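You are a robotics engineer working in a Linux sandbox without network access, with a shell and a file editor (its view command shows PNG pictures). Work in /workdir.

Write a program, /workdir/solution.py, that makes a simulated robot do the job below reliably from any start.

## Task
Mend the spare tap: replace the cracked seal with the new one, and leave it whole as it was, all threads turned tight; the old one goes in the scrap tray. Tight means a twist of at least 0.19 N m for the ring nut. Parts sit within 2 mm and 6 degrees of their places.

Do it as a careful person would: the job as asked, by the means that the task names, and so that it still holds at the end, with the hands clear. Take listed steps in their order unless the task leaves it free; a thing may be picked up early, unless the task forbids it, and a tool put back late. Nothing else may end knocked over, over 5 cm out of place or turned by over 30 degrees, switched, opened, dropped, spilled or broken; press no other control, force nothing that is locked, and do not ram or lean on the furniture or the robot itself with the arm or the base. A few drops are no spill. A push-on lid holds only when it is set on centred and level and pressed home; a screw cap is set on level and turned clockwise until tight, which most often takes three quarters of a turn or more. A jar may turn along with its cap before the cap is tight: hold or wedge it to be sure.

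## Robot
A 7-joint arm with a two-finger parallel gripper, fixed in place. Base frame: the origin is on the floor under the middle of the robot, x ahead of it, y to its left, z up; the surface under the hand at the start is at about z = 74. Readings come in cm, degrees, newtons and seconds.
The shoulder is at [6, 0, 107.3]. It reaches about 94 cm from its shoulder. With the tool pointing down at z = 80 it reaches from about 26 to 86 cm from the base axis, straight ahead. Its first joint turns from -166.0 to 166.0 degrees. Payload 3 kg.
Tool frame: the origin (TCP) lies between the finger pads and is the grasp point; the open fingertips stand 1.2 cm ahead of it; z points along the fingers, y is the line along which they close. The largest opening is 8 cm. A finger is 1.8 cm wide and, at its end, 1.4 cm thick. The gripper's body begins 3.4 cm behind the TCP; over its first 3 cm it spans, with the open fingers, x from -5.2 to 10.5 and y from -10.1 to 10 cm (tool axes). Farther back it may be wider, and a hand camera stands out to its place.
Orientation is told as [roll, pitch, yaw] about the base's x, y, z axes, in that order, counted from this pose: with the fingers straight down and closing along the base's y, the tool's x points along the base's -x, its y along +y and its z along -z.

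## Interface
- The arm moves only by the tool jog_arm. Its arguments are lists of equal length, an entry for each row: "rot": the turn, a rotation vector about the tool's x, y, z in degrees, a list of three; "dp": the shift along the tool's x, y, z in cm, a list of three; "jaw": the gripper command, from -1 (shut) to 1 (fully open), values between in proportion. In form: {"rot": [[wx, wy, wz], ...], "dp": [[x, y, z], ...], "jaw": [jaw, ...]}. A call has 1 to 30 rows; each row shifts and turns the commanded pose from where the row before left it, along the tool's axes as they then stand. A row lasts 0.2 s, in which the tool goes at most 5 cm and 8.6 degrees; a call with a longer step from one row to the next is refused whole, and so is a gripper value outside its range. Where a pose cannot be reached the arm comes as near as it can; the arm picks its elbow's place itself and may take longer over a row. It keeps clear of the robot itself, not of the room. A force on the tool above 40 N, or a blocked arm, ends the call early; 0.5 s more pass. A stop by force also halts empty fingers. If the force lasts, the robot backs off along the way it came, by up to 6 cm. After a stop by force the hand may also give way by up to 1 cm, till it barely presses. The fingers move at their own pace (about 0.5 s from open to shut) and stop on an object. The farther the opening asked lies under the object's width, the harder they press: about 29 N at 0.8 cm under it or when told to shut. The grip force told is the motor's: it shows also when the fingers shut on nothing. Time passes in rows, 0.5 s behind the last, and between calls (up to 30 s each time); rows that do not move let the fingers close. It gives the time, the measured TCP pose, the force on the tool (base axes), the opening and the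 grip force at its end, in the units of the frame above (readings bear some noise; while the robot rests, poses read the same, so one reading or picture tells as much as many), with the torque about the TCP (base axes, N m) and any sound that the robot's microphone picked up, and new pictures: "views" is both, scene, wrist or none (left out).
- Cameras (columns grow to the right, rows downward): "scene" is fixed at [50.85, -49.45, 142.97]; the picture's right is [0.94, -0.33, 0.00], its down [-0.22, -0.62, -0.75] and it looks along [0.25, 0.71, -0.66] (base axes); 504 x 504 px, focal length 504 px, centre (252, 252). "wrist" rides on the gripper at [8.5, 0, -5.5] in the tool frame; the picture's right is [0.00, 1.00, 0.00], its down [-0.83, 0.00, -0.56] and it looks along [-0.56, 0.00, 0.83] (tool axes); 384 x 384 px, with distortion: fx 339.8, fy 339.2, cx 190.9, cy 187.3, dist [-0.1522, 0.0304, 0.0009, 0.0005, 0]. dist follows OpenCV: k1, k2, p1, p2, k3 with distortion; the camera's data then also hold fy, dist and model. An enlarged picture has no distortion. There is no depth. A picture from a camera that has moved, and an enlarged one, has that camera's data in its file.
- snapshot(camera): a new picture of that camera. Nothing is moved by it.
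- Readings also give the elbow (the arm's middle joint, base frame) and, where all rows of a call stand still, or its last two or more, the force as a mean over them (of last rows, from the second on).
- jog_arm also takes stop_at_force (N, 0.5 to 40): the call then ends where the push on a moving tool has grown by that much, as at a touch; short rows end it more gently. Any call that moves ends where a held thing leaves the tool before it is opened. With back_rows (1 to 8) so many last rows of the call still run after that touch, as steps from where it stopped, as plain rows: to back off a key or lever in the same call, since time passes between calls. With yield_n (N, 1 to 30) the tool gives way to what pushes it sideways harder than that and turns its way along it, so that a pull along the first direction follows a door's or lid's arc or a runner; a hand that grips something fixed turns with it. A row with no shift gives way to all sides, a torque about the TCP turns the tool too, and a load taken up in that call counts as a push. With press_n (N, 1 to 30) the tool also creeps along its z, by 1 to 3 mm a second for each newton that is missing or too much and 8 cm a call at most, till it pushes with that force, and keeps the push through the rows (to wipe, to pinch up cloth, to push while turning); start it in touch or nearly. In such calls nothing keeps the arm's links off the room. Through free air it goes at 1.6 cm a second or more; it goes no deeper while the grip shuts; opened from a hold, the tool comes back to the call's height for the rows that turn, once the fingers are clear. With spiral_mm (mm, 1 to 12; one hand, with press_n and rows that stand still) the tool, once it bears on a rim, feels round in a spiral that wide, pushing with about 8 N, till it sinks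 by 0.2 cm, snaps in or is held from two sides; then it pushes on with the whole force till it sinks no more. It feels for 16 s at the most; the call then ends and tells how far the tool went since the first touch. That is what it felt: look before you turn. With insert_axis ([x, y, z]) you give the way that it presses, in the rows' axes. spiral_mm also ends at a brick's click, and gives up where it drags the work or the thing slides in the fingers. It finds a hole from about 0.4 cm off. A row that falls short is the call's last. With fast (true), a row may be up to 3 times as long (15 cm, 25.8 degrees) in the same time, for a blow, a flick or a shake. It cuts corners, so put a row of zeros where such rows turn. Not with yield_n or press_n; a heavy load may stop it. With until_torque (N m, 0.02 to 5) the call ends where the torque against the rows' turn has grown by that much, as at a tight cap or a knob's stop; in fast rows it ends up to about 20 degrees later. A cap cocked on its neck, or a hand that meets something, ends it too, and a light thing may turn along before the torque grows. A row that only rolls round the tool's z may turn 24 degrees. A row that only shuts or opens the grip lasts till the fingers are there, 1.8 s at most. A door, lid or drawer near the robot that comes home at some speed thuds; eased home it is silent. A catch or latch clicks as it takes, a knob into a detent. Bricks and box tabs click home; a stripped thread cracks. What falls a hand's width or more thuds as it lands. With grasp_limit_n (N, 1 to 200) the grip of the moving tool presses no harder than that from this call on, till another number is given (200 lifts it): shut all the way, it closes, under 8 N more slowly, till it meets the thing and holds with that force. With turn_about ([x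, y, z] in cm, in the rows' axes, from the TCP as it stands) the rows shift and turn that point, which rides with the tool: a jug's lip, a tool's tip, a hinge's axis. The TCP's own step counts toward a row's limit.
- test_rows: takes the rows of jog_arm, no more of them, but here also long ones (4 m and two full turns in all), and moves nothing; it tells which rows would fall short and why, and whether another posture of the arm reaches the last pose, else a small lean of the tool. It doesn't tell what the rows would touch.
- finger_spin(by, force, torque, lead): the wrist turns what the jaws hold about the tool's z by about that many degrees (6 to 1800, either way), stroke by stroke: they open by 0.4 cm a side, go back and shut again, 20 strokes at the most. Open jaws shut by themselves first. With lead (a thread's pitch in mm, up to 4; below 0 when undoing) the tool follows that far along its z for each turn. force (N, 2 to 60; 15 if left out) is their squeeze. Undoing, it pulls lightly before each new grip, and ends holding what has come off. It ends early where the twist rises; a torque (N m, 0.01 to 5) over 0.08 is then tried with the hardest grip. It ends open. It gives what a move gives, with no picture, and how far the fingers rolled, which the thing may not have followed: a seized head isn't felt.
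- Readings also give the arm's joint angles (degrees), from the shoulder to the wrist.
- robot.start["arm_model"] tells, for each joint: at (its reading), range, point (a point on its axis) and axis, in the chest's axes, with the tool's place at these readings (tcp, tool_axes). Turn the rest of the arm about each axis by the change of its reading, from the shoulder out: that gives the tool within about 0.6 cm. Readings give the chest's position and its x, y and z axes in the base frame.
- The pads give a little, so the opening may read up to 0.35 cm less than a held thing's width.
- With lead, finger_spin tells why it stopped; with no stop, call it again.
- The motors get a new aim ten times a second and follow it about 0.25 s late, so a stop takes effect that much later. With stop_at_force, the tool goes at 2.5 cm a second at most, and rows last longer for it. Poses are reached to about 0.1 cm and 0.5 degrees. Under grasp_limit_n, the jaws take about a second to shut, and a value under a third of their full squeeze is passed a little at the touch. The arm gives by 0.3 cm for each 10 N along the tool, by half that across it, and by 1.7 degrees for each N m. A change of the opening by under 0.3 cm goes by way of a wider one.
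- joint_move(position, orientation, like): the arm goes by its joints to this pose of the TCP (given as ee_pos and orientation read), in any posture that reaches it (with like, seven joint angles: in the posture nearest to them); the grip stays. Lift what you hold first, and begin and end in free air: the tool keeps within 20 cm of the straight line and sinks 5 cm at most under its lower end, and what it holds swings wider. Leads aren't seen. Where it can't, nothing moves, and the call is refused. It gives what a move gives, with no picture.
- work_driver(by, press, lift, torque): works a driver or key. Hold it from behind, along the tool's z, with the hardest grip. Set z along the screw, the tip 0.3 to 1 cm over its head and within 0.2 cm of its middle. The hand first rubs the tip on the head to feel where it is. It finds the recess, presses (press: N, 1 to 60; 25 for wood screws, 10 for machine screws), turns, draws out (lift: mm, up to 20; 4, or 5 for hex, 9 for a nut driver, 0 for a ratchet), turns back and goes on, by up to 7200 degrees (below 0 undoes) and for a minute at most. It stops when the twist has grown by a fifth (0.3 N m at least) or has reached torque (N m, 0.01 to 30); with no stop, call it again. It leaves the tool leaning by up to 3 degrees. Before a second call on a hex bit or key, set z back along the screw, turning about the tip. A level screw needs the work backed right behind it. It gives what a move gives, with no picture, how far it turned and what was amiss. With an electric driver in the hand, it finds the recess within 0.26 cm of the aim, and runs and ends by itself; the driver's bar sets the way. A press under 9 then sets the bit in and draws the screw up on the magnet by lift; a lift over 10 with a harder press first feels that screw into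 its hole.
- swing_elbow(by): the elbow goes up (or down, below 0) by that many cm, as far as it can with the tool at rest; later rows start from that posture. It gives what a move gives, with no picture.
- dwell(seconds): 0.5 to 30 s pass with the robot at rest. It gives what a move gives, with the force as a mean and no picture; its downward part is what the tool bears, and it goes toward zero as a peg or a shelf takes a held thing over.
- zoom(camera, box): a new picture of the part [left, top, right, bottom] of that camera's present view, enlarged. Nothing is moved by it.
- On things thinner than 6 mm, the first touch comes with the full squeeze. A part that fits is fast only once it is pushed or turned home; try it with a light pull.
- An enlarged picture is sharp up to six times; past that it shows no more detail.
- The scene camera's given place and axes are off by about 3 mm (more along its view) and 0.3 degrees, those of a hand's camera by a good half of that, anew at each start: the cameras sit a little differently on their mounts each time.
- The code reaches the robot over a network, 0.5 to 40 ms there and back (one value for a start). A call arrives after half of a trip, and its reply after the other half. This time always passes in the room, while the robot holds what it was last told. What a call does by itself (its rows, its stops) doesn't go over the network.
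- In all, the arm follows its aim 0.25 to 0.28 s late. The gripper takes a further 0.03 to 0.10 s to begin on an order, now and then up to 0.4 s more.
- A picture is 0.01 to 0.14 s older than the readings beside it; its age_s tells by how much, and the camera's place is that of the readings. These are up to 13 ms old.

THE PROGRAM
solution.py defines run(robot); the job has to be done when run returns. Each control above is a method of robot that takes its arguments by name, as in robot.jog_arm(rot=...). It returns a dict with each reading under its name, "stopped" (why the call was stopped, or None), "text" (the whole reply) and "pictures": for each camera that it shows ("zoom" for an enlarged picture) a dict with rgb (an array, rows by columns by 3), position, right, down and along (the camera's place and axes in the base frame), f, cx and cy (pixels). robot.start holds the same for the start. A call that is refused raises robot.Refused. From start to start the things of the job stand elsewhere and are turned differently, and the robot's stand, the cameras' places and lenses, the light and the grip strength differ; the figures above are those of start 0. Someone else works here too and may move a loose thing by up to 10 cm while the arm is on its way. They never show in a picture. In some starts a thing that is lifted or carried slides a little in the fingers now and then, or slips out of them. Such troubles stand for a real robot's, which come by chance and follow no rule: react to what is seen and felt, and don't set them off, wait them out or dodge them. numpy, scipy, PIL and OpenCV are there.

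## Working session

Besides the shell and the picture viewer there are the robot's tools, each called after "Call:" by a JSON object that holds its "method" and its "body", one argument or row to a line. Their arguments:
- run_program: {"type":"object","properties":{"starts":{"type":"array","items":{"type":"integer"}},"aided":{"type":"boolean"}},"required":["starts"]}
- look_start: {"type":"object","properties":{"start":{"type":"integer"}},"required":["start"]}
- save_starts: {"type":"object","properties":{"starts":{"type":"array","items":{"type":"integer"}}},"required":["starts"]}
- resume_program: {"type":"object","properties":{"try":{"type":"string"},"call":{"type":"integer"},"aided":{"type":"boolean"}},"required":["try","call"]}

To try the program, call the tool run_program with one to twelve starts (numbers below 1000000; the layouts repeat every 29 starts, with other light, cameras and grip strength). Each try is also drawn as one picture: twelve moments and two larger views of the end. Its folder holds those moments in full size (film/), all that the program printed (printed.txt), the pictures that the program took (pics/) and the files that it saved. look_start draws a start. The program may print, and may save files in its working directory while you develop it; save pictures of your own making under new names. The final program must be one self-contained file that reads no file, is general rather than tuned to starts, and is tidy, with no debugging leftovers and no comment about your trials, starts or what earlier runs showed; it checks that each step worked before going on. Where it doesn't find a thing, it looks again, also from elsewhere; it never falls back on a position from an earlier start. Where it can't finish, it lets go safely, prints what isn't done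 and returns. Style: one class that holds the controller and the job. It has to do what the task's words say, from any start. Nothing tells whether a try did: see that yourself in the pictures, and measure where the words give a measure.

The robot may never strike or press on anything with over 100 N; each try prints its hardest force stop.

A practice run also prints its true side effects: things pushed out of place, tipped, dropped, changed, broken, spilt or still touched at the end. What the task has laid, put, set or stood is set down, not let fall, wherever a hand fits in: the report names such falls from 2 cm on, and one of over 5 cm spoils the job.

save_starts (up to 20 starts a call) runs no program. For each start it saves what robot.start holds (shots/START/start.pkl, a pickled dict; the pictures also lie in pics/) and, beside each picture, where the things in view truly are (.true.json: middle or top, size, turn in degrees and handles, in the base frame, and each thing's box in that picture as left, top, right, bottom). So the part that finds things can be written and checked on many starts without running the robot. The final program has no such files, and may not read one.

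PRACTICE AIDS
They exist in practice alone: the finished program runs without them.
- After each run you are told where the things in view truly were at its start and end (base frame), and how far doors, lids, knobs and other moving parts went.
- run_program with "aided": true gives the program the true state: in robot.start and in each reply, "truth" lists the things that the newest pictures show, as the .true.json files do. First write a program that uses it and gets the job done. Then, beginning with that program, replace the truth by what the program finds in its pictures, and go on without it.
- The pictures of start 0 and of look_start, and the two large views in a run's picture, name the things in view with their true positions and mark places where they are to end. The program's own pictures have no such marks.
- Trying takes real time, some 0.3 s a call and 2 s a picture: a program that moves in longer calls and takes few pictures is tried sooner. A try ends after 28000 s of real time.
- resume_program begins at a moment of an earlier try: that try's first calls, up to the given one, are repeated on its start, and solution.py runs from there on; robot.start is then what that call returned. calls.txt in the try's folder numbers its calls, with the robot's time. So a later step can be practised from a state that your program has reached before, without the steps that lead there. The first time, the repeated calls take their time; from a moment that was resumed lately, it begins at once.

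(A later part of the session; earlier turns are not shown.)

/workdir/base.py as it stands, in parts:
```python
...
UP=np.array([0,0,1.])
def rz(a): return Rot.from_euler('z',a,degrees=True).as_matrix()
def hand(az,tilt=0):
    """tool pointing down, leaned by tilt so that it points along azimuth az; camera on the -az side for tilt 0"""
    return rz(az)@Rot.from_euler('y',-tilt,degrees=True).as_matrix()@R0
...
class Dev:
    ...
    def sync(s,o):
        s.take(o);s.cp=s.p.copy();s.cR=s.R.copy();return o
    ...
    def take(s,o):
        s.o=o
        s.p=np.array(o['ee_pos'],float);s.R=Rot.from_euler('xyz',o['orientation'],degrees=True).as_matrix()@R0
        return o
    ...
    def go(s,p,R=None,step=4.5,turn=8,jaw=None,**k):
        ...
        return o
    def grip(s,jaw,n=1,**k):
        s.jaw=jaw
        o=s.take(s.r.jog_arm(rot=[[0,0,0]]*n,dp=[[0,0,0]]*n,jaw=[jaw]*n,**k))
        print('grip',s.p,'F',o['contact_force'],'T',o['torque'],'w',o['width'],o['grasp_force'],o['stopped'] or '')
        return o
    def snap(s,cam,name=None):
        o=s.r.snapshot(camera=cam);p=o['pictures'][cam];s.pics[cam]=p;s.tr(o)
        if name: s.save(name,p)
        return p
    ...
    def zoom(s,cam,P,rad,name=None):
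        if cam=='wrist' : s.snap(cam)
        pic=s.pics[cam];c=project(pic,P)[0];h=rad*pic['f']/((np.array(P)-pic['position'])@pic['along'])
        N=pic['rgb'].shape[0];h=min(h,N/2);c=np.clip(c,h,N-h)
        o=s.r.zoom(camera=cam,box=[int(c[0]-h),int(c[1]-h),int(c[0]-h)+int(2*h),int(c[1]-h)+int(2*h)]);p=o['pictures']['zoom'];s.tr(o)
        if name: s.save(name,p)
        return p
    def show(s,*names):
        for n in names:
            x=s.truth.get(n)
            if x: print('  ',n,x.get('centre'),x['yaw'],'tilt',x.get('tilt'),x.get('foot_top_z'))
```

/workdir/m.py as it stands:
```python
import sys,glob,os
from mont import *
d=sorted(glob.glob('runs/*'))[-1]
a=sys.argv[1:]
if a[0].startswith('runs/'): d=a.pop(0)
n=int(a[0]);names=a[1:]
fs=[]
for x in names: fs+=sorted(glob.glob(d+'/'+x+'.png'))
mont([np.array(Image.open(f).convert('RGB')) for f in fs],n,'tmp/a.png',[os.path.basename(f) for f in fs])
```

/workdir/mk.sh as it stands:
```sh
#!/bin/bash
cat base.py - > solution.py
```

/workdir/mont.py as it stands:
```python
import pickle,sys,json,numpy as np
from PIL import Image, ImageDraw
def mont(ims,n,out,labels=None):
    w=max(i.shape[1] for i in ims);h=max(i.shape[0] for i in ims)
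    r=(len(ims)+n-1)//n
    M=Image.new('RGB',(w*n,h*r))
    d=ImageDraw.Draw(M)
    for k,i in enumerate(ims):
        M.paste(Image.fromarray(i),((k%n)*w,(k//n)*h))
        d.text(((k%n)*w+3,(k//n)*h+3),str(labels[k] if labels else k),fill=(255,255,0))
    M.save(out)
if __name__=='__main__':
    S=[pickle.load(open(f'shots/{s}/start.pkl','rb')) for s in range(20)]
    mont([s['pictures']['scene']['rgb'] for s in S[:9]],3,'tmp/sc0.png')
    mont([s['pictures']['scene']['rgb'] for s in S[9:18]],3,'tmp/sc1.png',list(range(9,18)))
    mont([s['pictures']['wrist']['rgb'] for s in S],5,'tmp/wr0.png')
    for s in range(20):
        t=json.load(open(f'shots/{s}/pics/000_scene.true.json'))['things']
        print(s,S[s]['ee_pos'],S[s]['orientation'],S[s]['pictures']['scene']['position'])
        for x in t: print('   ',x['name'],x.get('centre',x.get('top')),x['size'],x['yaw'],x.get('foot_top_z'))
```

View /workdir/tmp/a.png

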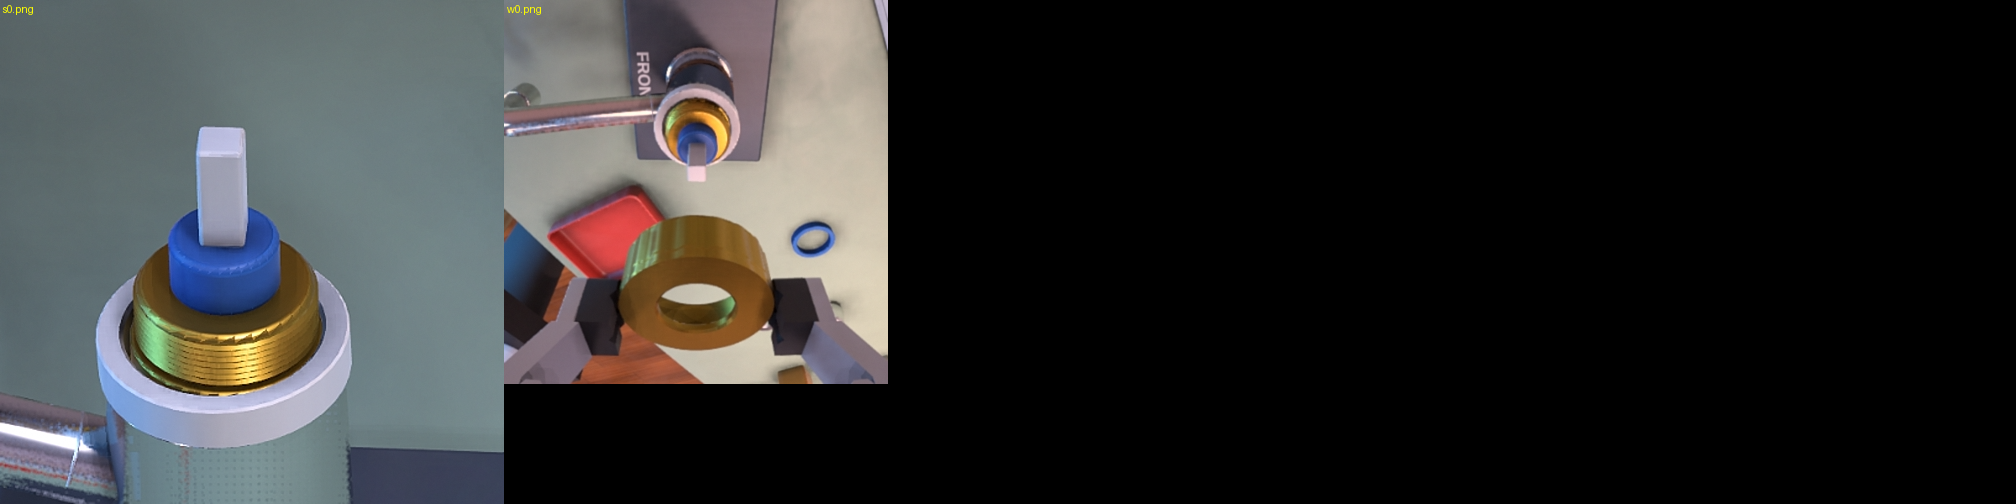

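```bash
cd /workdir
cat > lay.py <<'E'
import json,pickle,numpy as np
def truth(s):
    T={}
    for c in ('scene','wrist'):
        for x in json.load(open(f'shots/{s}/pics/000_{c}.true.json'))['things']: T[x['name']]=x
    return T
def start(s): return pickle.load(open(f'shots/{s}/start.pkl','rb'))
if __name__=='__main__':
  for s in range(29):
    T=truth(s);t=T['tap body'];c=np.array(t['centre'][:2]);az=np.degrees(np.arctan2(c[1],c[0]))
    w=lambda a:(a+180)%360-180
    f=lambda n:(np.round(np.array(T[n].get('centre',T[n].get('top'))[:2])-c).tolist(),T[n]['yaw']) if n in T else None
    print(s,c,'r%.0f az%.0f spout rel %.0f'%(np.hypot(*c),az,w(t['yaw']-90-az-180)),'seal',f('new seal')[0],'tray',f('scrap')[0],'leaf',f('leaflet'),T.get('leaflet',{}).get('size'),'soap',f('soap bottle'),start(s)['chest position'][2],t['foot_top_z'][0])
E
python3 lay.py; python3 -c "
from lay import *
from mont import *
import cv2
mont([cv2.resize(start(s)['pictures']['scene']['rgb'],(378,378),interpolation=cv2.INTER_AREA) for s in range(9,29)],5,'tmp/a.png',list(range(9,29)))"
```

```text
0 [76.7 27.7] r82 az20 spout rel 31 seal [-7.0, -42.0] tray [-5.0, -19.0] leaf None None soap None 107.3 74.0
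1 [66.1 26.8] r71 az22 spout rel -53 seal [2.0, -24.0] tray [-18.0, -12.0] leaf None None soap ([-11.0, -56.0], -90.0) 107.28 74.0
2 [74.7  8.5] r75 az6 spout rel -9 seal [-13.0, -19.0] tray [-0.0, -20.0] leaf None None soap ([-10.0, -52.0], -90.0) 107.3 74.0
3 [64.4 17.5] r67 az15 spout rel 51 seal [-19.0, -21.0] tray [3.0, -18.0] leaf None None soap ([-9.0, -56.0], -90.0) 107.29 74.0
4 [66.6 19.5] r69 az16 spout rel -53 seal [-11.0, -20.0] tray [2.0, -26.0] leaf None None soap None 107.31 74.0
5 [68.1 20.6] r71 az17 spout rel -72 seal [-16.0, -19.0] tray [-3.0, -27.0] leaf None None soap None 107.3 74.0
6 [76.6  3.6] r77 az3 spout rel -35 seal [-19.0, 8.0] tray [-5.0, -25.0] leaf None None soap None 107.29 74.0
7 [ 9.  69.9] r70 az83 spout rel -93 seal [6.0, -20.0] tray [20.0, -8.0] leaf None None soap None 107.29 74.0
8 [52.7 45.8] r70 az41 spout rel -52 seal [-11.0, -20.0] tray [4.0, -28.0] leaf None None soap None 107.31 74.0
9 [66.9 21.6] r70 az18 spout rel 0 seal [-17.0, -15.0] tray [-0.0, -26.0] leaf None None soap None 107.29 74.0
10 [71.8 10.5] r73 az8 spout rel 21 seal [-16.0, -21.0] tray [-2.0, -24.0] leaf None None soap None 107.29 74.0
11 [16.8 66.2] r68 az76 spout rel -90 seal [12.0, -15.0] tray [24.0, -6.0] leaf None None soap None 107.31 74.0
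12 [70.2 22.4] r74 az18 spout rel 21 seal [-19.0, -23.0] tray [0.0, -27.0] leaf None None soap None 107.31 74.0
13 [71.4 12.5] r72 az10 spout rel -17 seal [-21.0, -14.0] tray [-3.0, -22.0] leaf None None soap ([-11.0, -52.0], -90.0) 107.3 74.0
14 [59.8 30.8] r67 az27 spout rel 15 seal [-11.0, -21.0] tray [3.0, -29.0] leaf None None soap None 107.3 74.0
15 [56.5 54.7] r79 az44 spout rel -10 seal [-4.0, -24.0] tray [8.0, -18.0] leaf None None soap ([-6.0, -44.0], -90.0) 107.31 74.0
16 [62.5 17. ] r65 az15 spout rel -65 seal [-6.0, -15.0] tray [5.0, -27.0] leaf None None soap ([-2.0, -46.0], -90.0) 107.31 74.0
17 [76.2 13.5] r77 az10 spout rel 5 seal [-22.0, -1.0] tray [-5.0, -22.0] leaf None None soap ([-11.0, -42.0], -90.0) 107.29 74.0
18 [68.8 23.8] r73 az19 spout rel -75 seal [-7.0, -14.0] tray [9.0, -20.0] leaf None None soap None 107.29 74.0
19 [72.3 11.5] r73 az9 spout rel -20 seal [-14.0, -12.0] tray [-18.0, 0.0] leaf None None soap None 107.31 74.0
20 [65.6 18.9] r68 az16 spout rel -12 seal [-6.0, -35.0] tray [1.0, -21.0] leaf None None soap ([-11.0, -48.0], -90.0) 107.32 74.0
21 [77.6 -2.5] r78 az-2 spout rel 3 seal [-12.0, 10.0] tray [-14.0, -25.0] leaf None None soap None 107.32 74.0
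22 [69.6 19.3] r72 az15 spout rel -14 seal [-12.0, -32.0] tray [-2.0, -20.0] leaf None None soap None 107.29 74.0
23 [38.8 57. ] r69 az56 spout rel -29 seal [18.0, -24.0] tray [21.0, -6.0] leaf None None soap None 107.3 74.0
24 [63.4 22.2] r67 az19 spout rel -103 seal [-4.0, -34.0] tray [7.0, -22.0] leaf None None soap None 107.29 74.0
25 [79.6 28.3] r84 az20 spout rel -30 seal [-14.0, -30.0] tray [-23.0, -10.0] leaf None None soap None 107.31 74.0
26 [63.9 22. ] r68 az19 spout rel -45 seal [-14.0, -12.0] tray [-2.0, -28.0] leaf None None soap None 107.3 74.0
27 [69.  18.7] r71 az15 spout rel -16 seal [-12.0, 1.0] tray [-10.0, -20.0] leaf None None soap None 107.3 74.0
28 [23.5 66.7] r71 az71 spout rel -45 seal [22.0, 5.0] tray [19.0, -11.0] leaf None None soap None 107.3 74.0
```

View /workdir/tmp/a.png

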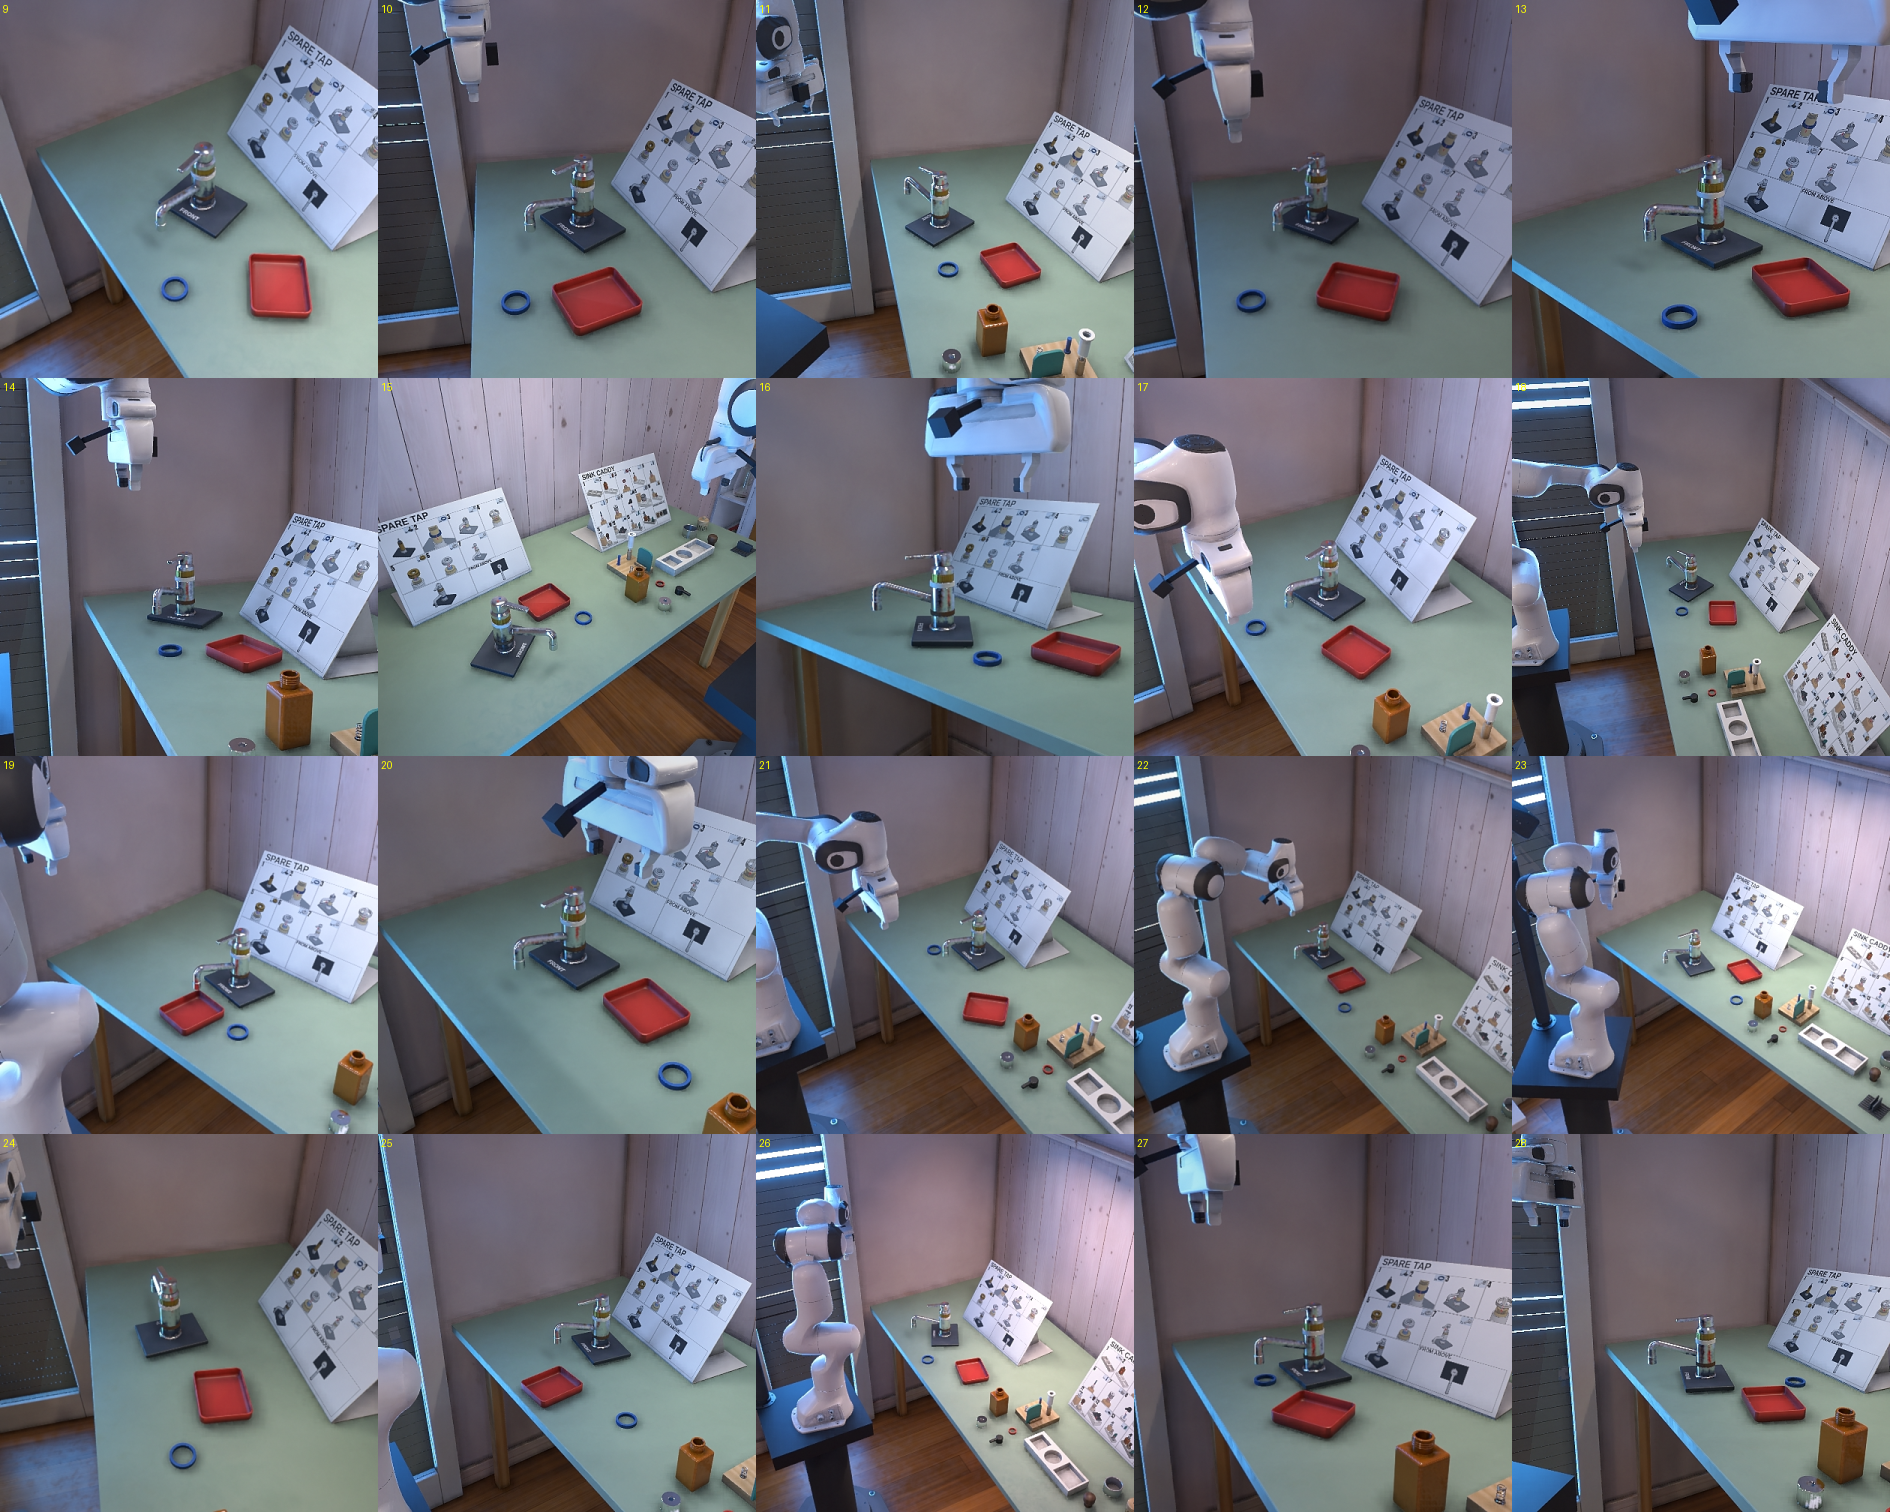

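```bash
cd /workdir; cat > kin.py <<'E'
import numpy as np
from scipy.spatial.transform import Rotation as Rot
def axrot(a,q):
    K=np.array([[0,-a[2],a[1]],[a[2],0,-a[0]],[-a[1],a[0],0]])
    return np.eye(3)+np.sin(q)*K+(1-np.cos(q))*K@K
class Kin:
    def __init__(s,st):
        m=st['arm_model'];s.at=np.radians(m['at']);s.lim=np.radians(m['range']);c=np.array(st['chest position'])
        s.pt=np.array(m['point'])+c;s.ax=np.array(m['axis']);s.ax/=np.linalg.norm(s.ax,axis=1)[:,None]
        s.tcp=np.array(m['tcp'])+c;s.R=Rot.from_matrix(np.array(m['tool_axes']).T).as_matrix()
    def fk(s,q):
        R=np.eye(3);t=np.zeros(3);P=[];A=[]
        for i in range(7):
            P.append(R@s.pt[i]+t);A.append(R@s.ax[i])
            r=axrot(s.ax[i],q[i]-s.at[i]);t=t+R@(s.pt[i]-r@s.pt[i]);R=R@r
        return R@s.tcp+t,R@s.R,np.array(P),np.array(A)
    def ik(s,p,R,q0,n=60,pull=0.0):
        q=np.array(q0,float)
        for _ in range(n):
            t,Rt,P,A=s.fk(q);e=np.r_[(p-t)/30,Rot.from_matrix(R@Rt.T).as_rotvec()]
            if np.abs(e).max()<1e-3: return q
            J=np.r_[np.cross(A,t-P).T/30,A.T]
            dq=J.T@np.linalg.solve(J@J.T+1e-3*np.eye(6),e);dq*=min(1,0.4/np.abs(dq).max())
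            q=np.clip(q+dq,s.lim[:,0],s.lim[:,1])
        return None
E
cat > t1.py <<'E'
from kin import *;from lay import *
from base import rz,hand
st=start(0);K=Kin(st);rng=np.random.default_rng(0)
np.set_printoptions(precision=0,suppress=True,linewidth=150)
for r in (56,64,78):
  for az in (0,30,45,60,75,90,110):
    R=hand(az,70)@rz(180);p=np.array([6+r,0,79.])
    best=None
    for k in range(40):
        q=K.ik(p,R,rng.uniform(K.lim[:,0],K.lim[:,1])*0.3+0.7*np.radians([0,30,0,100,0,30,-120]))
        if q is None: continue
        m=np.degrees(np.minimum(q-K.lim[:,0],K.lim[:,1]-q).min());P=K.fk(q)[2]
        if best is None or m>best[0]: best=(m,np.degrees(q),P[3],P[4])
    print(r,az,best)
E
python3 t1.py
```

```text
56 0 None
56 30 (np.float64(28.66884201563797), array([-14.,  33.,   4., 133., 135.,  58.,   9.]), array([ 30.,  -5., 129.]), array([47., -7., 94.]))
56 45 (np.float64(44.853432043232765), array([  1.,  36., -14., 129., 119.,  68.,  19.]), array([ 31.,  -2., 128.]), array([ 48., -10.,  94.]))
56 60 (np.float64(51.94311964875412), array([-32.,  39.,  16., 122.,  90.,  58.,  21.]), array([ 30., -12., 127.]), array([ 51., -13.,  94.]))
56 75 (np.float64(57.06370629726827), array([-19.,  42.,   1., 114.,  79.,  72.,  25.]), array([ 32.,  -9., 125.]), array([ 54., -15.,  94.]))
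56 90 (np.float64(52.2110144436836), array([-16.,  47.,  -2., 104.,  66.,  82.,  27.]), array([ 33.,  -8., 123.]), array([ 58., -17.,  93.]))
56 110 (np.float64(44.51686546724212), array([-20.,  54.,   4.,  89.,  47.,  92.,  30.]), array([ 35., -10., 119.]), array([ 64., -17.,  93.]))
64 0 None
64 30 (np.float64(36.7564041543595), array([-45.,  50.,  39., 114., 127.,  34.,  -2.]), array([ 30., -17., 122.]), array([56., -8., 94.]))
64 45 (np.float64(55.330357696227004), array([-26.,  44.,  16., 113., 108.,  49.,  20.]), array([ 32., -10., 125.]), array([ 56., -10.,  94.]))
64 60 (np.float64(53.520774899367844), array([-14.,  45.,   0., 107.,  95.,  65.,  29.]), array([ 34.,  -7., 124.]), array([ 58., -12.,  93.]))
64 75 (np.float64(48.70211679683512), array([-18.,  50.,   3.,  98.,  77.,  71.,  34.]), array([ 34.,  -9., 121.]), array([ 61., -15.,  93.]))
64 90 (np.float64(42.357872404727864), array([-17.,  57.,   1.,  85.,  64.,  83.,  37.]), array([ 36.,  -9., 118.]), array([ 65., -17.,  93.]))
64 110 (np.float64(30.139308410314715), array([-15.,  69.,  -1.,  61.,  52., 101.,  39.]), array([ 37.,  -9., 111.]), array([ 71., -18.,  92.]))
78 0 None
78 30 (np.float64(41.317547465927134), array([-12.,  57.,  10.,  84., 123.,  37.,  28.]), array([ 37.,  -5., 118.]), array([67., -5., 93.]))
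78 45 (np.float64(39.75206557783271), array([ -2.,  59.,  -8.,  82., 111.,  55.,  42.]), array([ 37.,  -2., 116.]), array([68., -8., 92.]))
78 60 (np.float64(34.51994947957433), array([-11.,  64.,   1.,  71.,  88.,  62.,  48.]), array([ 37.,  -6., 113.]), array([ 70., -12.,  92.]))
78 75 (np.float64(24.15931667161449), array([-15.,  75.,   3.,  53.,  72.,  75.,  55.]), array([ 38.,  -8., 108.]), array([ 72., -15.,  91.]))
78 90 None
78 110 None
```

```bash
cd /workdir
./mk.sh <<'E'
def run(robot):
    s=Dev(robot);s.v=False
    A=np.array([66.08,26.8,0]);ph=-211
    Z=lambda z:A+UP*z
    R=hand(ph+180)
    P=np.array([58,-20,0.])
    s.go(P+UP*96,R);s.go(P+UP*77,R);s.go(P+UP*75.4,R,step=.3,stop_at_force=4)
    s.grip(0.6);s.go(P+UP*96,R,jaw=1)
    y0=24+45-120
    R=hand(y0)
    s.go(Z(96),R);s.v=True;s.go(Z(87.4),R,step=2)
    for i in range(12):
        s.grip(-1,grasp_limit_n=30 if i==0 else 10)
        n=10
        o=s.take(robot.jog_arm(rot=[[0,0,-24]]*n,dp=[[0,0,-0.01]]*n,jaw=[-1]*n))
        print(i,o['time_s'],s.p,o['contact_force'],o['torque'],o['joint angles'],o['stopped'])
        if i>=8:
            o=s.take(robot.jog_arm(rot=[[0,0,0]]*3,dp=[[0,0,-0.15],[0,0,0],[0,0,0]],jaw=[-1]*3));print('pull',o['mean force'],s.p)
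            if o['mean force'][2]>-2.5: break
            o=s.take(robot.jog_arm(rot=[[0,0,0]],dp=[[0,0,0.15]],jaw=[-1]))
        o=s.take(robot.jog_arm(rot=[[0,0,0]]+[[0,0,24]]*n,dp=[[0,0,0]]*(n+1),jaw=[0.45]*(n+1)))
    s.sync(o)
    s.go(Z(96))
    s.snap('scene');s.show('ring nut','tap body','tap spout')
    P=np.array([50,-12,0.]);s.v=False
    s.go(P+UP*96,hand(150));s.go(P+UP*77);s.go(P+UP*75.4,step=.3,stop_at_force=4)
    s.grip(0.6);s.go(P+UP*96,jaw=1);s.snap('scene');s.show('ring nut')
E
```

```text
(no output)
```

Call:
{"method": "resume_program", "body": {
  "try": "runs/005_start1",
  "call": 31,
  "aided": true
}}

```text
start 1: the program ran to its end; ended at 115 s after 42 calls; force stops 1, the hardest at 40 N; side effects: none; picture: runs/009_start1/film.png
truly, at the start (base frame, cm): tap body middle [66.1, 26.8, 82.2], turned -121.0 degrees; new seal middle [68.5, 3.3, 74.5], turned 135.0 degrees; tap spout middle [60.8, 30.0, 82.7], turned -121.0 degrees; glide ring middle [66.0, 26.8, 85.0], turned -121.0 degrees; cover ring middle [66.1, 26.8, 87.9], turned -121.0 degrees; tap lever middle [63.7, 28.2, 90.0], turned -121.0 degrees; ring nut middle [66.1, 26.8, 86.4], turned -121.0 degrees; cracked seal middle [66.1, 26.8, 79.0], turned -121.0 degrees; scrap top [48.4, 15.0, 74.4], turned 179.0 degrees; soap bottle middle [55.0, -29.0, 79.4], turned -90.0 degrees
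truly, at the end (base frame, cm): tap body middle [66.1, 26.8, 82.2], turned -121.0 degrees; new seal middle [68.5, 3.3, 74.5], turned 135.0 degrees; tap spout middle [60.8, 30.0, 82.6], turned -121.0 degrees; glide ring middle [66.0, 26.8, 85.1], turned -121.0 degrees; cover ring middle [57.9, -20.4, 74.7], turned -120.0 degrees; tap lever middle [63.7, -10.7, 75.4], turned -120.0 degrees; ring nut middle [66.1, 26.8, 87.3], turned -159.0 degrees; scrap top [48.4, 15.0, 74.4], turned 179.0 degrees; scrap tray middle [48.4, 15.0, 75.2], turned 179.0 degrees
p [ 58.28 -19.93  81.35] F [-0.5, 0.2, 1.0] T [-0.1, 0.04, 0.01] w 6.41 0.0 
go [66.08 26.8  87.4 ] err [-0.11  0.07  0.28] [-0.33  0.25 -0.3 ] F [0.0, -0.2, 0.1] T [0.04, 0.05, 0.01] w 7.97 0.0 
grip [66.02 26.88 87.69] F [2.6, 2.3, 0.6] T [-0.03, 0.02, 0.02] w 4.66 31.9 
0 46.8 [66.11 26.8  87.79] [2.8, 0.8, -2.0] [-0.16, -0.05, 0.02] [-18.8, 46.0, 50.4, 99.9, -42.6, 55.1, -140.4] None
grip [66.08 26.8  87.78] F [-0.2, 0.7, -0.7] T [-0.01, 0.01, -0.01] w 4.69 9.9 
1 53.8 [66.07 26.78 87.91] [2.4, -1.8, 1.5] [-0.09, -0.08, 0.07] [-19.4, 46.3, 51.1, 99.9, -42.8, 55.3, -140.6] None
grip [66.08 26.79 87.88] F [2.1, 2.3, 0.5] T [0.01, 0.02, -0.01] w 4.68 9.0 
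2 61.3 [65.98 26.76 87.98] [-0.8, -1.4, 0.2] [-0.03, -0.01, 0.05] [-19.0, 45.8, 50.5, 100.1, -42.2, 55.2, -140.3] None
grip [66.03 26.85 87.9 ] F [2.4, 2.1, -0.3] T [-0.02, -0.02, -0.01] w 4.7 9.2 
3 68.3 [66.08 26.77 88.07] [3.7, -0.1, -1.7] [-0.1, -0.01, 0.06] [-19.6, 46.0, 51.2, 100.2, -42.9, 55.0, -140.5] None
grip [66.05 26.81 88.04] F [3.8, 2.6, -0.7] T [-0.06, 0.02, -0.01] w 4.67 8.9 
4 75.4 [66.04 26.78 88.21] [5.0, -1.3, 0.5] [-0.02, -0.05, 0.04] [-19.1, 45.5, 50.6, 100.3, -42.2, 55.0, -140.6] None
grip [66.05 26.82 88.12] F [0.0, -1.3, -0.7] T [0.01, -0.01, 0.02] w 4.69 8.9 
5 82.5 [66.09 26.8  88.28] [0.0, 1.3, 1.4] [-0.11, -0.04, 0.02] [-19.5, 45.9, 51.1, 100.0, -42.5, 55.3, -141.1] None
grip [66.06 26.8  88.26] F [5.5, 1.6, -0.1] T [-0.04, 0.0, -0.02] w 4.69 9.2 
6 89.5 [66.15 26.8  88.4 ] [5.8, 1.2, -0.2] [-0.08, -0.06, 0.05] [-19.9, 46.2, 51.8, 99.9, -43.2, 55.7, -140.6] None
grip [66.06 26.79 88.34] F [0.5, 0.6, 0.7] T [0.0, 0.0, 0.0] w 4.68 8.8 
7 96.8 [66.08 26.8  88.46] [0.9, -1.5, 0.5] [-0.05, -0.05, 0.03] [-19.5, 45.7, 51.2, 99.9, -42.0, 55.6, -141.2] None
grip [66.1  26.79 88.43] F [0.7, 0.4, -0.6] T [0.04, -0.02, 0.02] w 4.67 9.2 
8 104.5 [65.9  26.76 88.59] [-2.3, -4.1, 1.1] [-0.04, -0.01, 0.05] [-19.7, 45.5, 51.5, 100.2, -42.2, 55.8, -140.8] None
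pull [-2.85, -2.43, -1.73] [65.91 26.76 88.59]
go [66.08 26.8  96.  ] err [ 0.12  0.17 -2.22] [-0.46  0.94  0.1 ] F [-1.0, 0.5, 2.3] T [-0.09, 0.01, -0.01] w 3.41 0.1 stopped in row 2: the held thing left the tool; the commande
   ring nut [66.1, 26.8, 87.3] -159.0 tilt 0 [86.4, 88.1]
   tap body [66.1, 26.8, 82.2] -121.0 tilt 0 [74.0, 90.4]
   tap spout [60.8, 30.0, 82.6] -121.0 tilt 2 [79.0, 86.1]
grip [ 49.79 -12.07  75.3 ] F [-0.2, 0.8, -0.5] T [-0.01, 0.0, -0.06] w 6.39 0.1 
   ring nut [66.1, 26.8, 87.3] -159.0 tilt 0 [86.4, 88.1]
```

```bash
cd /workdir; d=$(ls -d runs/* | tail -1); tail -1 $d/calls.txt; head -12 $d/printed.txt
```

```text
73 115.4 s snapshot
go [ 58. -20.  77.] err [0.24 0.05 4.3 ] [ 0.57 -0.22 -0.2 ] F [0.3, 0.5, 2.3] T [-0.15, 0.06, 0.02] w 4.59 25.2 stopped in row 5: the force on the tool passed its limit at 
go [ 58.  -20.   75.4] err [0.27 0.06 5.92] [ 0.48 -0.17 -0.2 ] F [-0.1, 0.1, 1.2] T [-0.08, 0.04, 0.01] w 4.59 25.4 stopped in row 3: the force on the tool changed by as much a
grip [ 58.28 -19.93  81.35] F [-0.5, 0.2, 1.0] T [-0.1, 0.04, 0.01] w 6.41 0.0 
go [66.08 26.8  87.4 ] err [-0.11  0.07  0.28] [-0.33  0.25 -0.3 ] F [0.0, -0.2, 0.1] T [0.04, 0.05, 0.01] w 7.97 0.0 
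grip [66.02 26.88 87.69] F [2.6, 2.3, 0.6] T [-0.03, 0.02, 0.02] w 4.66 31.9 
0 46.8 [66.11 26.8  87.79] [2.8, 0.8, -2.0] [-0.16, -0.05, 0.02] [-18.8, 46.0, 50.4, 99.9, -42.6, 55.1, -140.4] None
grip [66.08 26.8  87.78] F [-0.2, 0.7, -0.7] T [-0.01, 0.01, -0.01] w 4.69 9.9 
1 53.8 [66.07 26.78 87.91] [2.4, -1.8, 1.5] [-0.09, -0.08, 0.07] [-19.4, 46.3, 51.1, 99.9, -42.8, 55.3, -140.6] None
grip [66.08 26.79 87.88] F [2.1, 2.3, 0.5] T [0.01, 0.02, -0.01] w 4.68 9.0 
2 61.3 [65.98 26.76 87.98] [-0.8, -1.4, 0.2] [-0.03, -0.01, 0.05] [-19.0, 45.8, 50.5, 100.1, -42.2, 55.2, -140.3] None
grip [66.03 26.85 87.9 ] F [2.4, 2.1, -0.3] T [-0.02, -0.02, -0.01] w 4.7 9.2 
3 68.3 [66.08 26.77 88.07] [3.7, -0.1, -1.7] [-0.1, -0.01, 0.06] [-19.6, 46.0, 51.2, 100.2, -42.9, 55.0, -140.5] None
```

```bash
cd /workdir
python3 - <<'E'
s=open('base.py').read()
s=s.replace("    def grip(s,jaw","""    def at(s,p,R=None,**k):
        R=s.cR if R is None else R;v=s.v;s.v=False;p=np.array(p,float)
        o=s.go(p,R,**k);log=[]
        for i in range(4):
            e=np.abs(s.p-p).max();a=Rot.from_matrix(R@s.R.T).magnitude()*57.3;log.append((round(e,2),round(a,1)))
            if o['stopped'] or (e<0.035 and a<0.35): break
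            s.cp=s.p.copy();s.cR=s.R.copy() if a>=0.35 else R;o=s.go(p,R)
        s.v=v
        if v: print('at',p,[(float(a),float(b)) for a,b in log],o['joint angles'],o['contact_force'])
        return o
    def grip(s,jaw""")
open('base.py','w').write(s)
E
./mk.sh <<'E'
def run(robot):
    s=Dev(robot);s.snap('scene')
    A=np.array([66.08,26.8,0]);ph=-211
    Z=lambda z:A+UP*z
    y0=24+45-120
    R=hand(y0)
    s.go(Z(96),hand(60));s.at(Z(96),R);s.at(Z(88.2),R,step=2)
    for i in range(6):
        s.grip(-1,grasp_limit_n=15)
        n=10
        o=s.take(robot.jog_arm(rot=[[0,0,-24]]*n,dp=[[0,0,-0.01]]*n,jaw=[-1]*n))
        print(i,o['time_s'],s.p,o['contact_force'],o['torque'],o['joint angles'],o['stopped'])
        o=s.take(robot.jog_arm(rot=[[0,0,0]]*4,dp=[[0,0,-0.25],[0,0,0],[0,0,0],[0,0,0]],jaw=[-1]*4));print('pull',o['mean force'],s.p)
        if o['mean force'][2]>-3: break
        o=s.take(robot.jog_arm(rot=[[0,0,0]],dp=[[0,0,0.25]],jaw=[-1]))
        o=s.take(robot.jog_arm(rot=[[0,0,0]]+[[0,0,24]]*n,dp=[[0,0,0]]*(n+1),jaw=[0.45]*(n+1)));print(o['joint angles'])
    s.sync(o)
    s.go(Z(96),step=1)
    s.snap('scene');s.show('ring nut','tap body','tap spout')
    P=np.array([52,-4,0.]);s.v=False
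    s.go(P+UP*96,hand(90));s.go(P+UP*77);s.go(P+UP*75.4,step=.3,stop_at_force=4)
    s.grip(0.6);s.go(P+UP*96,jaw=1);s.snap('scene');s.show('ring nut')
    s.v=True
    d=rz(ph)[:,0];R=hand(ph+180)
    s.at(Z(96)+5*d,R);s.snap('wrist','w0');s.zoom('scene',Z(82)+5*d,10,'s0')
E
```

```text
(no output)
```

Call:
{"method": "resume_program", "body": {
  "try": "runs/009_start1",
  "call": 73,
  "aided": true
}}

```text
start 1: the program ran to its end; ended at 153 s after 26 calls; force stops 1, the hardest at 40 N; side effects: none; picture: runs/010_start1/film.png
truly, at the start (base frame, cm): tap body middle [66.1, 26.8, 82.2], turned -121.0 degrees; new seal middle [68.5, 3.3, 74.5], turned 135.0 degrees; tap spout middle [60.8, 30.0, 82.7], turned -121.0 degrees; glide ring middle [66.0, 26.8, 85.0], turned -121.0 degrees; cover ring middle [66.1, 26.8, 87.9], turned -121.0 degrees; tap lever middle [63.7, 28.2, 90.0], turned -121.0 degrees; ring nut middle [66.1, 26.8, 86.4], turned -121.0 degrees; cracked seal middle [66.1, 26.8, 79.0], turned -121.0 degrees; scrap top [48.4, 15.0, 74.4], turned 179.0 degrees; soap bottle middle [55.0, -29.0, 79.4], turned -90.0 degrees
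truly, at the end (base frame, cm): tap body middle [66.1, 26.8, 82.2], turned -121.0 degrees; new seal middle [68.5, 3.3, 74.5], turned 135.0 degrees; tap spout middle [60.7, 29.9, 82.6], turned -121.0 degrees; glide ring middle [66.0, 26.8, 85.1], turned -120.0 degrees; tap lever middle [63.7, -10.7, 75.4], turned -120.0 degrees; ring nut middle [52.2, -4.0, 74.8], turned -18.0 degrees; cracked seal middle [66.1, 26.8, 79.0], turned -120.0 degrees; scrap top [48.4, 15.0, 74.4], turned 179.0 degrees; scrap tray middle [48.4, 15.0, 75.2], turned 179.0 degrees; leaflet middle [91.4, 23.5, 87.3], turned -91.0 degrees
go [66.08 26.8  96.  ] err [-0.37 -0.18  0.11] [ 0.21 -0.24  0.2 ] F [-0.2, 0.6, 0.2] T [0.02, -0.01, 0.0] w 8.0 0.1 
at [66.08 26.8  96.  ] [(0.21, 0.3), (0.11, 0.2), (0.03, 0.2)] [-99.4, -58.2, 103.3, 96.4, 59.0, 75.2, 43.0] [-0.7, 0.0, 0.1]
at [66.08 26.8  88.2 ] [(0.16, 0.2), (0.04, 0.2), (0.03, 0.2)] [-101.6, -62.9, 109.6, 97.9, 64.2, 68.9, 41.0] [0.1, -1.1, 0.3]
grip [66.08 26.75 88.25] F [-2.7, -2.8, 0.1] T [0.05, 0.0, 0.01] w 4.64 12.5 
0 134.2 [66.06 26.8  88.29] [-3.4, -1.3, -0.8] [0.0, 0.08, -0.03] [-119.8, -40.7, 138.3, 100.4, 33.4, 52.4, -185.0] None
pull [-3.55, -1.54, -1.11] [66.07 26.8  88.46]
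go [66.08 26.8  96.  ] err [-0.05  0.02  0.03] [-0.13  0.18  0.2 ] F [0.0, -1.0, -0.1] T [0.01, 0.01, 0.02] w 4.64 12.6 
   ring nut [66.1, 26.8, 95.1] 81.0 tilt 1 [94.2, 96.0]
   tap body [66.1, 26.8, 82.2] -121.0 tilt 0 [74.0, 90.4]
   tap spout [60.7, 29.9, 82.6] -121.0 tilt 2 [79.0, 86.1]
go [52.  -4.  75.4] err [0.2  0.11 0.37] [-0.   0.3 -0.1] F [-0.8, -0.8, 1.1] T [0.02, 0.05, 0.02] w 4.64 12.9 stopped in row 6: the force on the tool changed by as much a
grip [52.2  -3.89 75.76] F [-0.2, 0.1, 0.5] T [0.01, 0.01, 0.0] w 6.37 0.1 
   ring nut [52.2, -4.0, 74.8] -18.0 tilt 0 [74.0, 75.7]
at [61.79 29.38 96.  ] [(0.17, 0.5), (0.12, 0.6), (0.04, 0.2), (0.04, 0.2)] [-90.7, -55.7, 101.6, 103.4, 57.9, 72.8, 25.6] [0.0, -0.1, -0.2]
```

```bash
cd /workdir; d=$(ls -d runs/* | tail -1); tail -1 $d/calls.txt; head -5 $d/printed.txt;  python3 m.py 2 's?' 'w?'
```

```text
99 153.4 s zoom
go [66.08 26.8  96.  ] err [-0.37 -0.18  0.11] [ 0.21 -0.24  0.2 ] F [-0.2, 0.6, 0.2] T [0.02, -0.01, 0.0] w 8.0 0.1 
at [66.08 26.8  96.  ] [(0.21, 0.3), (0.11, 0.2), (0.03, 0.2)] [-99.4, -58.2, 103.3, 96.4, 59.0, 75.2, 43.0] [-0.7, 0.0, 0.1]
at [66.08 26.8  88.2 ] [(0.16, 0.2), (0.04, 0.2), (0.03, 0.2)] [-101.6, -62.9, 109.6, 97.9, 64.2, 68.9, 41.0] [0.1, -1.1, 0.3]
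grip [66.08 26.75 88.25] F [-2.7, -2.8, 0.1] T [0.05, 0.0, 0.01] w 4.64 12.5 
0 134.2 [66.06 26.8  88.29] [-3.4, -1.3, -0.8] [0.0, 0.08, -0.03] [-119.8, -40.7, 138.3, 100.4, 33.4, 52.4, -185.0] None
```

View /workdir/tmp/a.png

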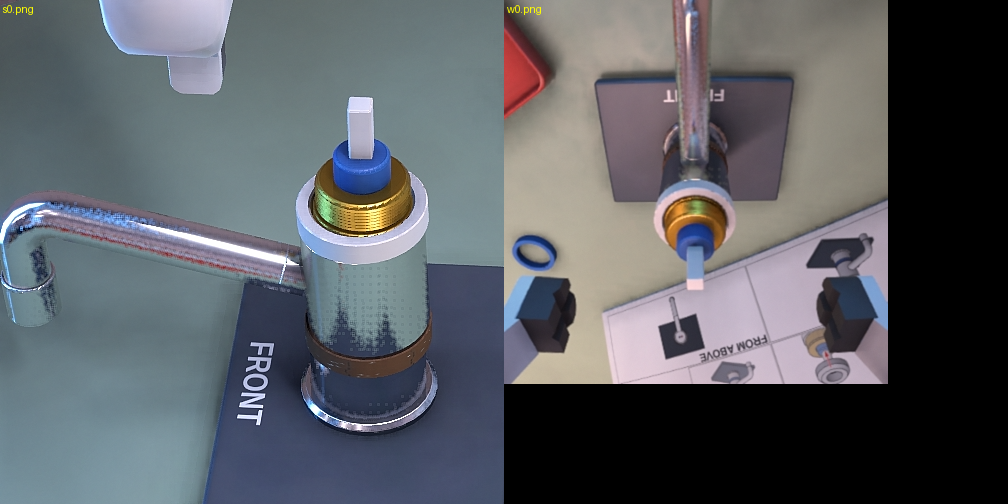

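```bash
cd /workdir
cat > t2.py <<'E'
import pickle,numpy as np
from base import *
p=pickle.load(open('runs/010_start1/s0.pkl','rb'))
A=np.array([66.08,26.8,0]);d=rz(-211)[:,0];n=np.cross(UP,d)
def hit(u,v):
    r=p['along']+p['right']*(u-p['cx'])/p['f']+p['down']*(v-p['cy'])/p['f']
    t=(A-p['position'])@n/(r@n);X=p['position']+t*r
    return np.array([(X-A)@d,X[2]])
for name,uv in dict(stemtop=(361,102),c1=(290,268),c2=(170,243),c3=(60,215),tip=(35,313),aer=(28,275),glide=(362,206),foot=(370,398),seal=(369,340),cart=(362,157),shaft=(363,180)).items(): print(name,hit(*uv))
E
python3 t2.py
./mk.sh <<'E'
def run(robot):
    s=Dev(robot);s.snap('scene')
    A=np.array([66.08,26.8,0]);ph=-211
    Z=lambda z:A+UP*z
    d=rz(ph)[:,0];R=hand(ph+180)
    s.at(Z(82.6)+6*d,R,step=2)
    s.grip(-1,grasp_limit_n=200);s.snap('wrist','w0');s.show('tap spout','glide ring')
    for z in (83,84,86,88,90,92,95): s.go(Z(z)+6*d,step=.5,stop_at_force=12)
    s.snap('wrist','w1');s.show('tap spout','glide ring','tap body');s.zoom('scene',Z(83),10,'s0')
    P=np.array([64,8,0.])
    R2=hand(0)
    s.go(P+UP*95-[6,0,0],R2,step=2,turn=4);s.go(P+UP*79-[6,0,0],step=2);s.go(P+UP*76.5-[6,0,0],step=.3,stop_at_force=4)
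    s.grip(0);s.go(s.cp+UP*18,jaw=1);s.snap('scene','s1');s.show('tap spout','glide ring','new seal')
E
sed -i 's/P=np.array(\[64,8,0.\])/P=np.array([62,45,0.])/' solution.py
```

```text
stemtop [ 0.59 90.  ]
c1 [ 3.61 81.38]
c2 [ 8.35 82.35]
c3 [12.63 83.51]
tip [14.19 78.1 ]
aer [14.26 80.19]
glide [ 0.67 84.84]
foot [ 0.56 74.36]
seal [ 0.54 77.68]
cart [ 0.61 87.31]
shaft [ 0.6  86.17]
```

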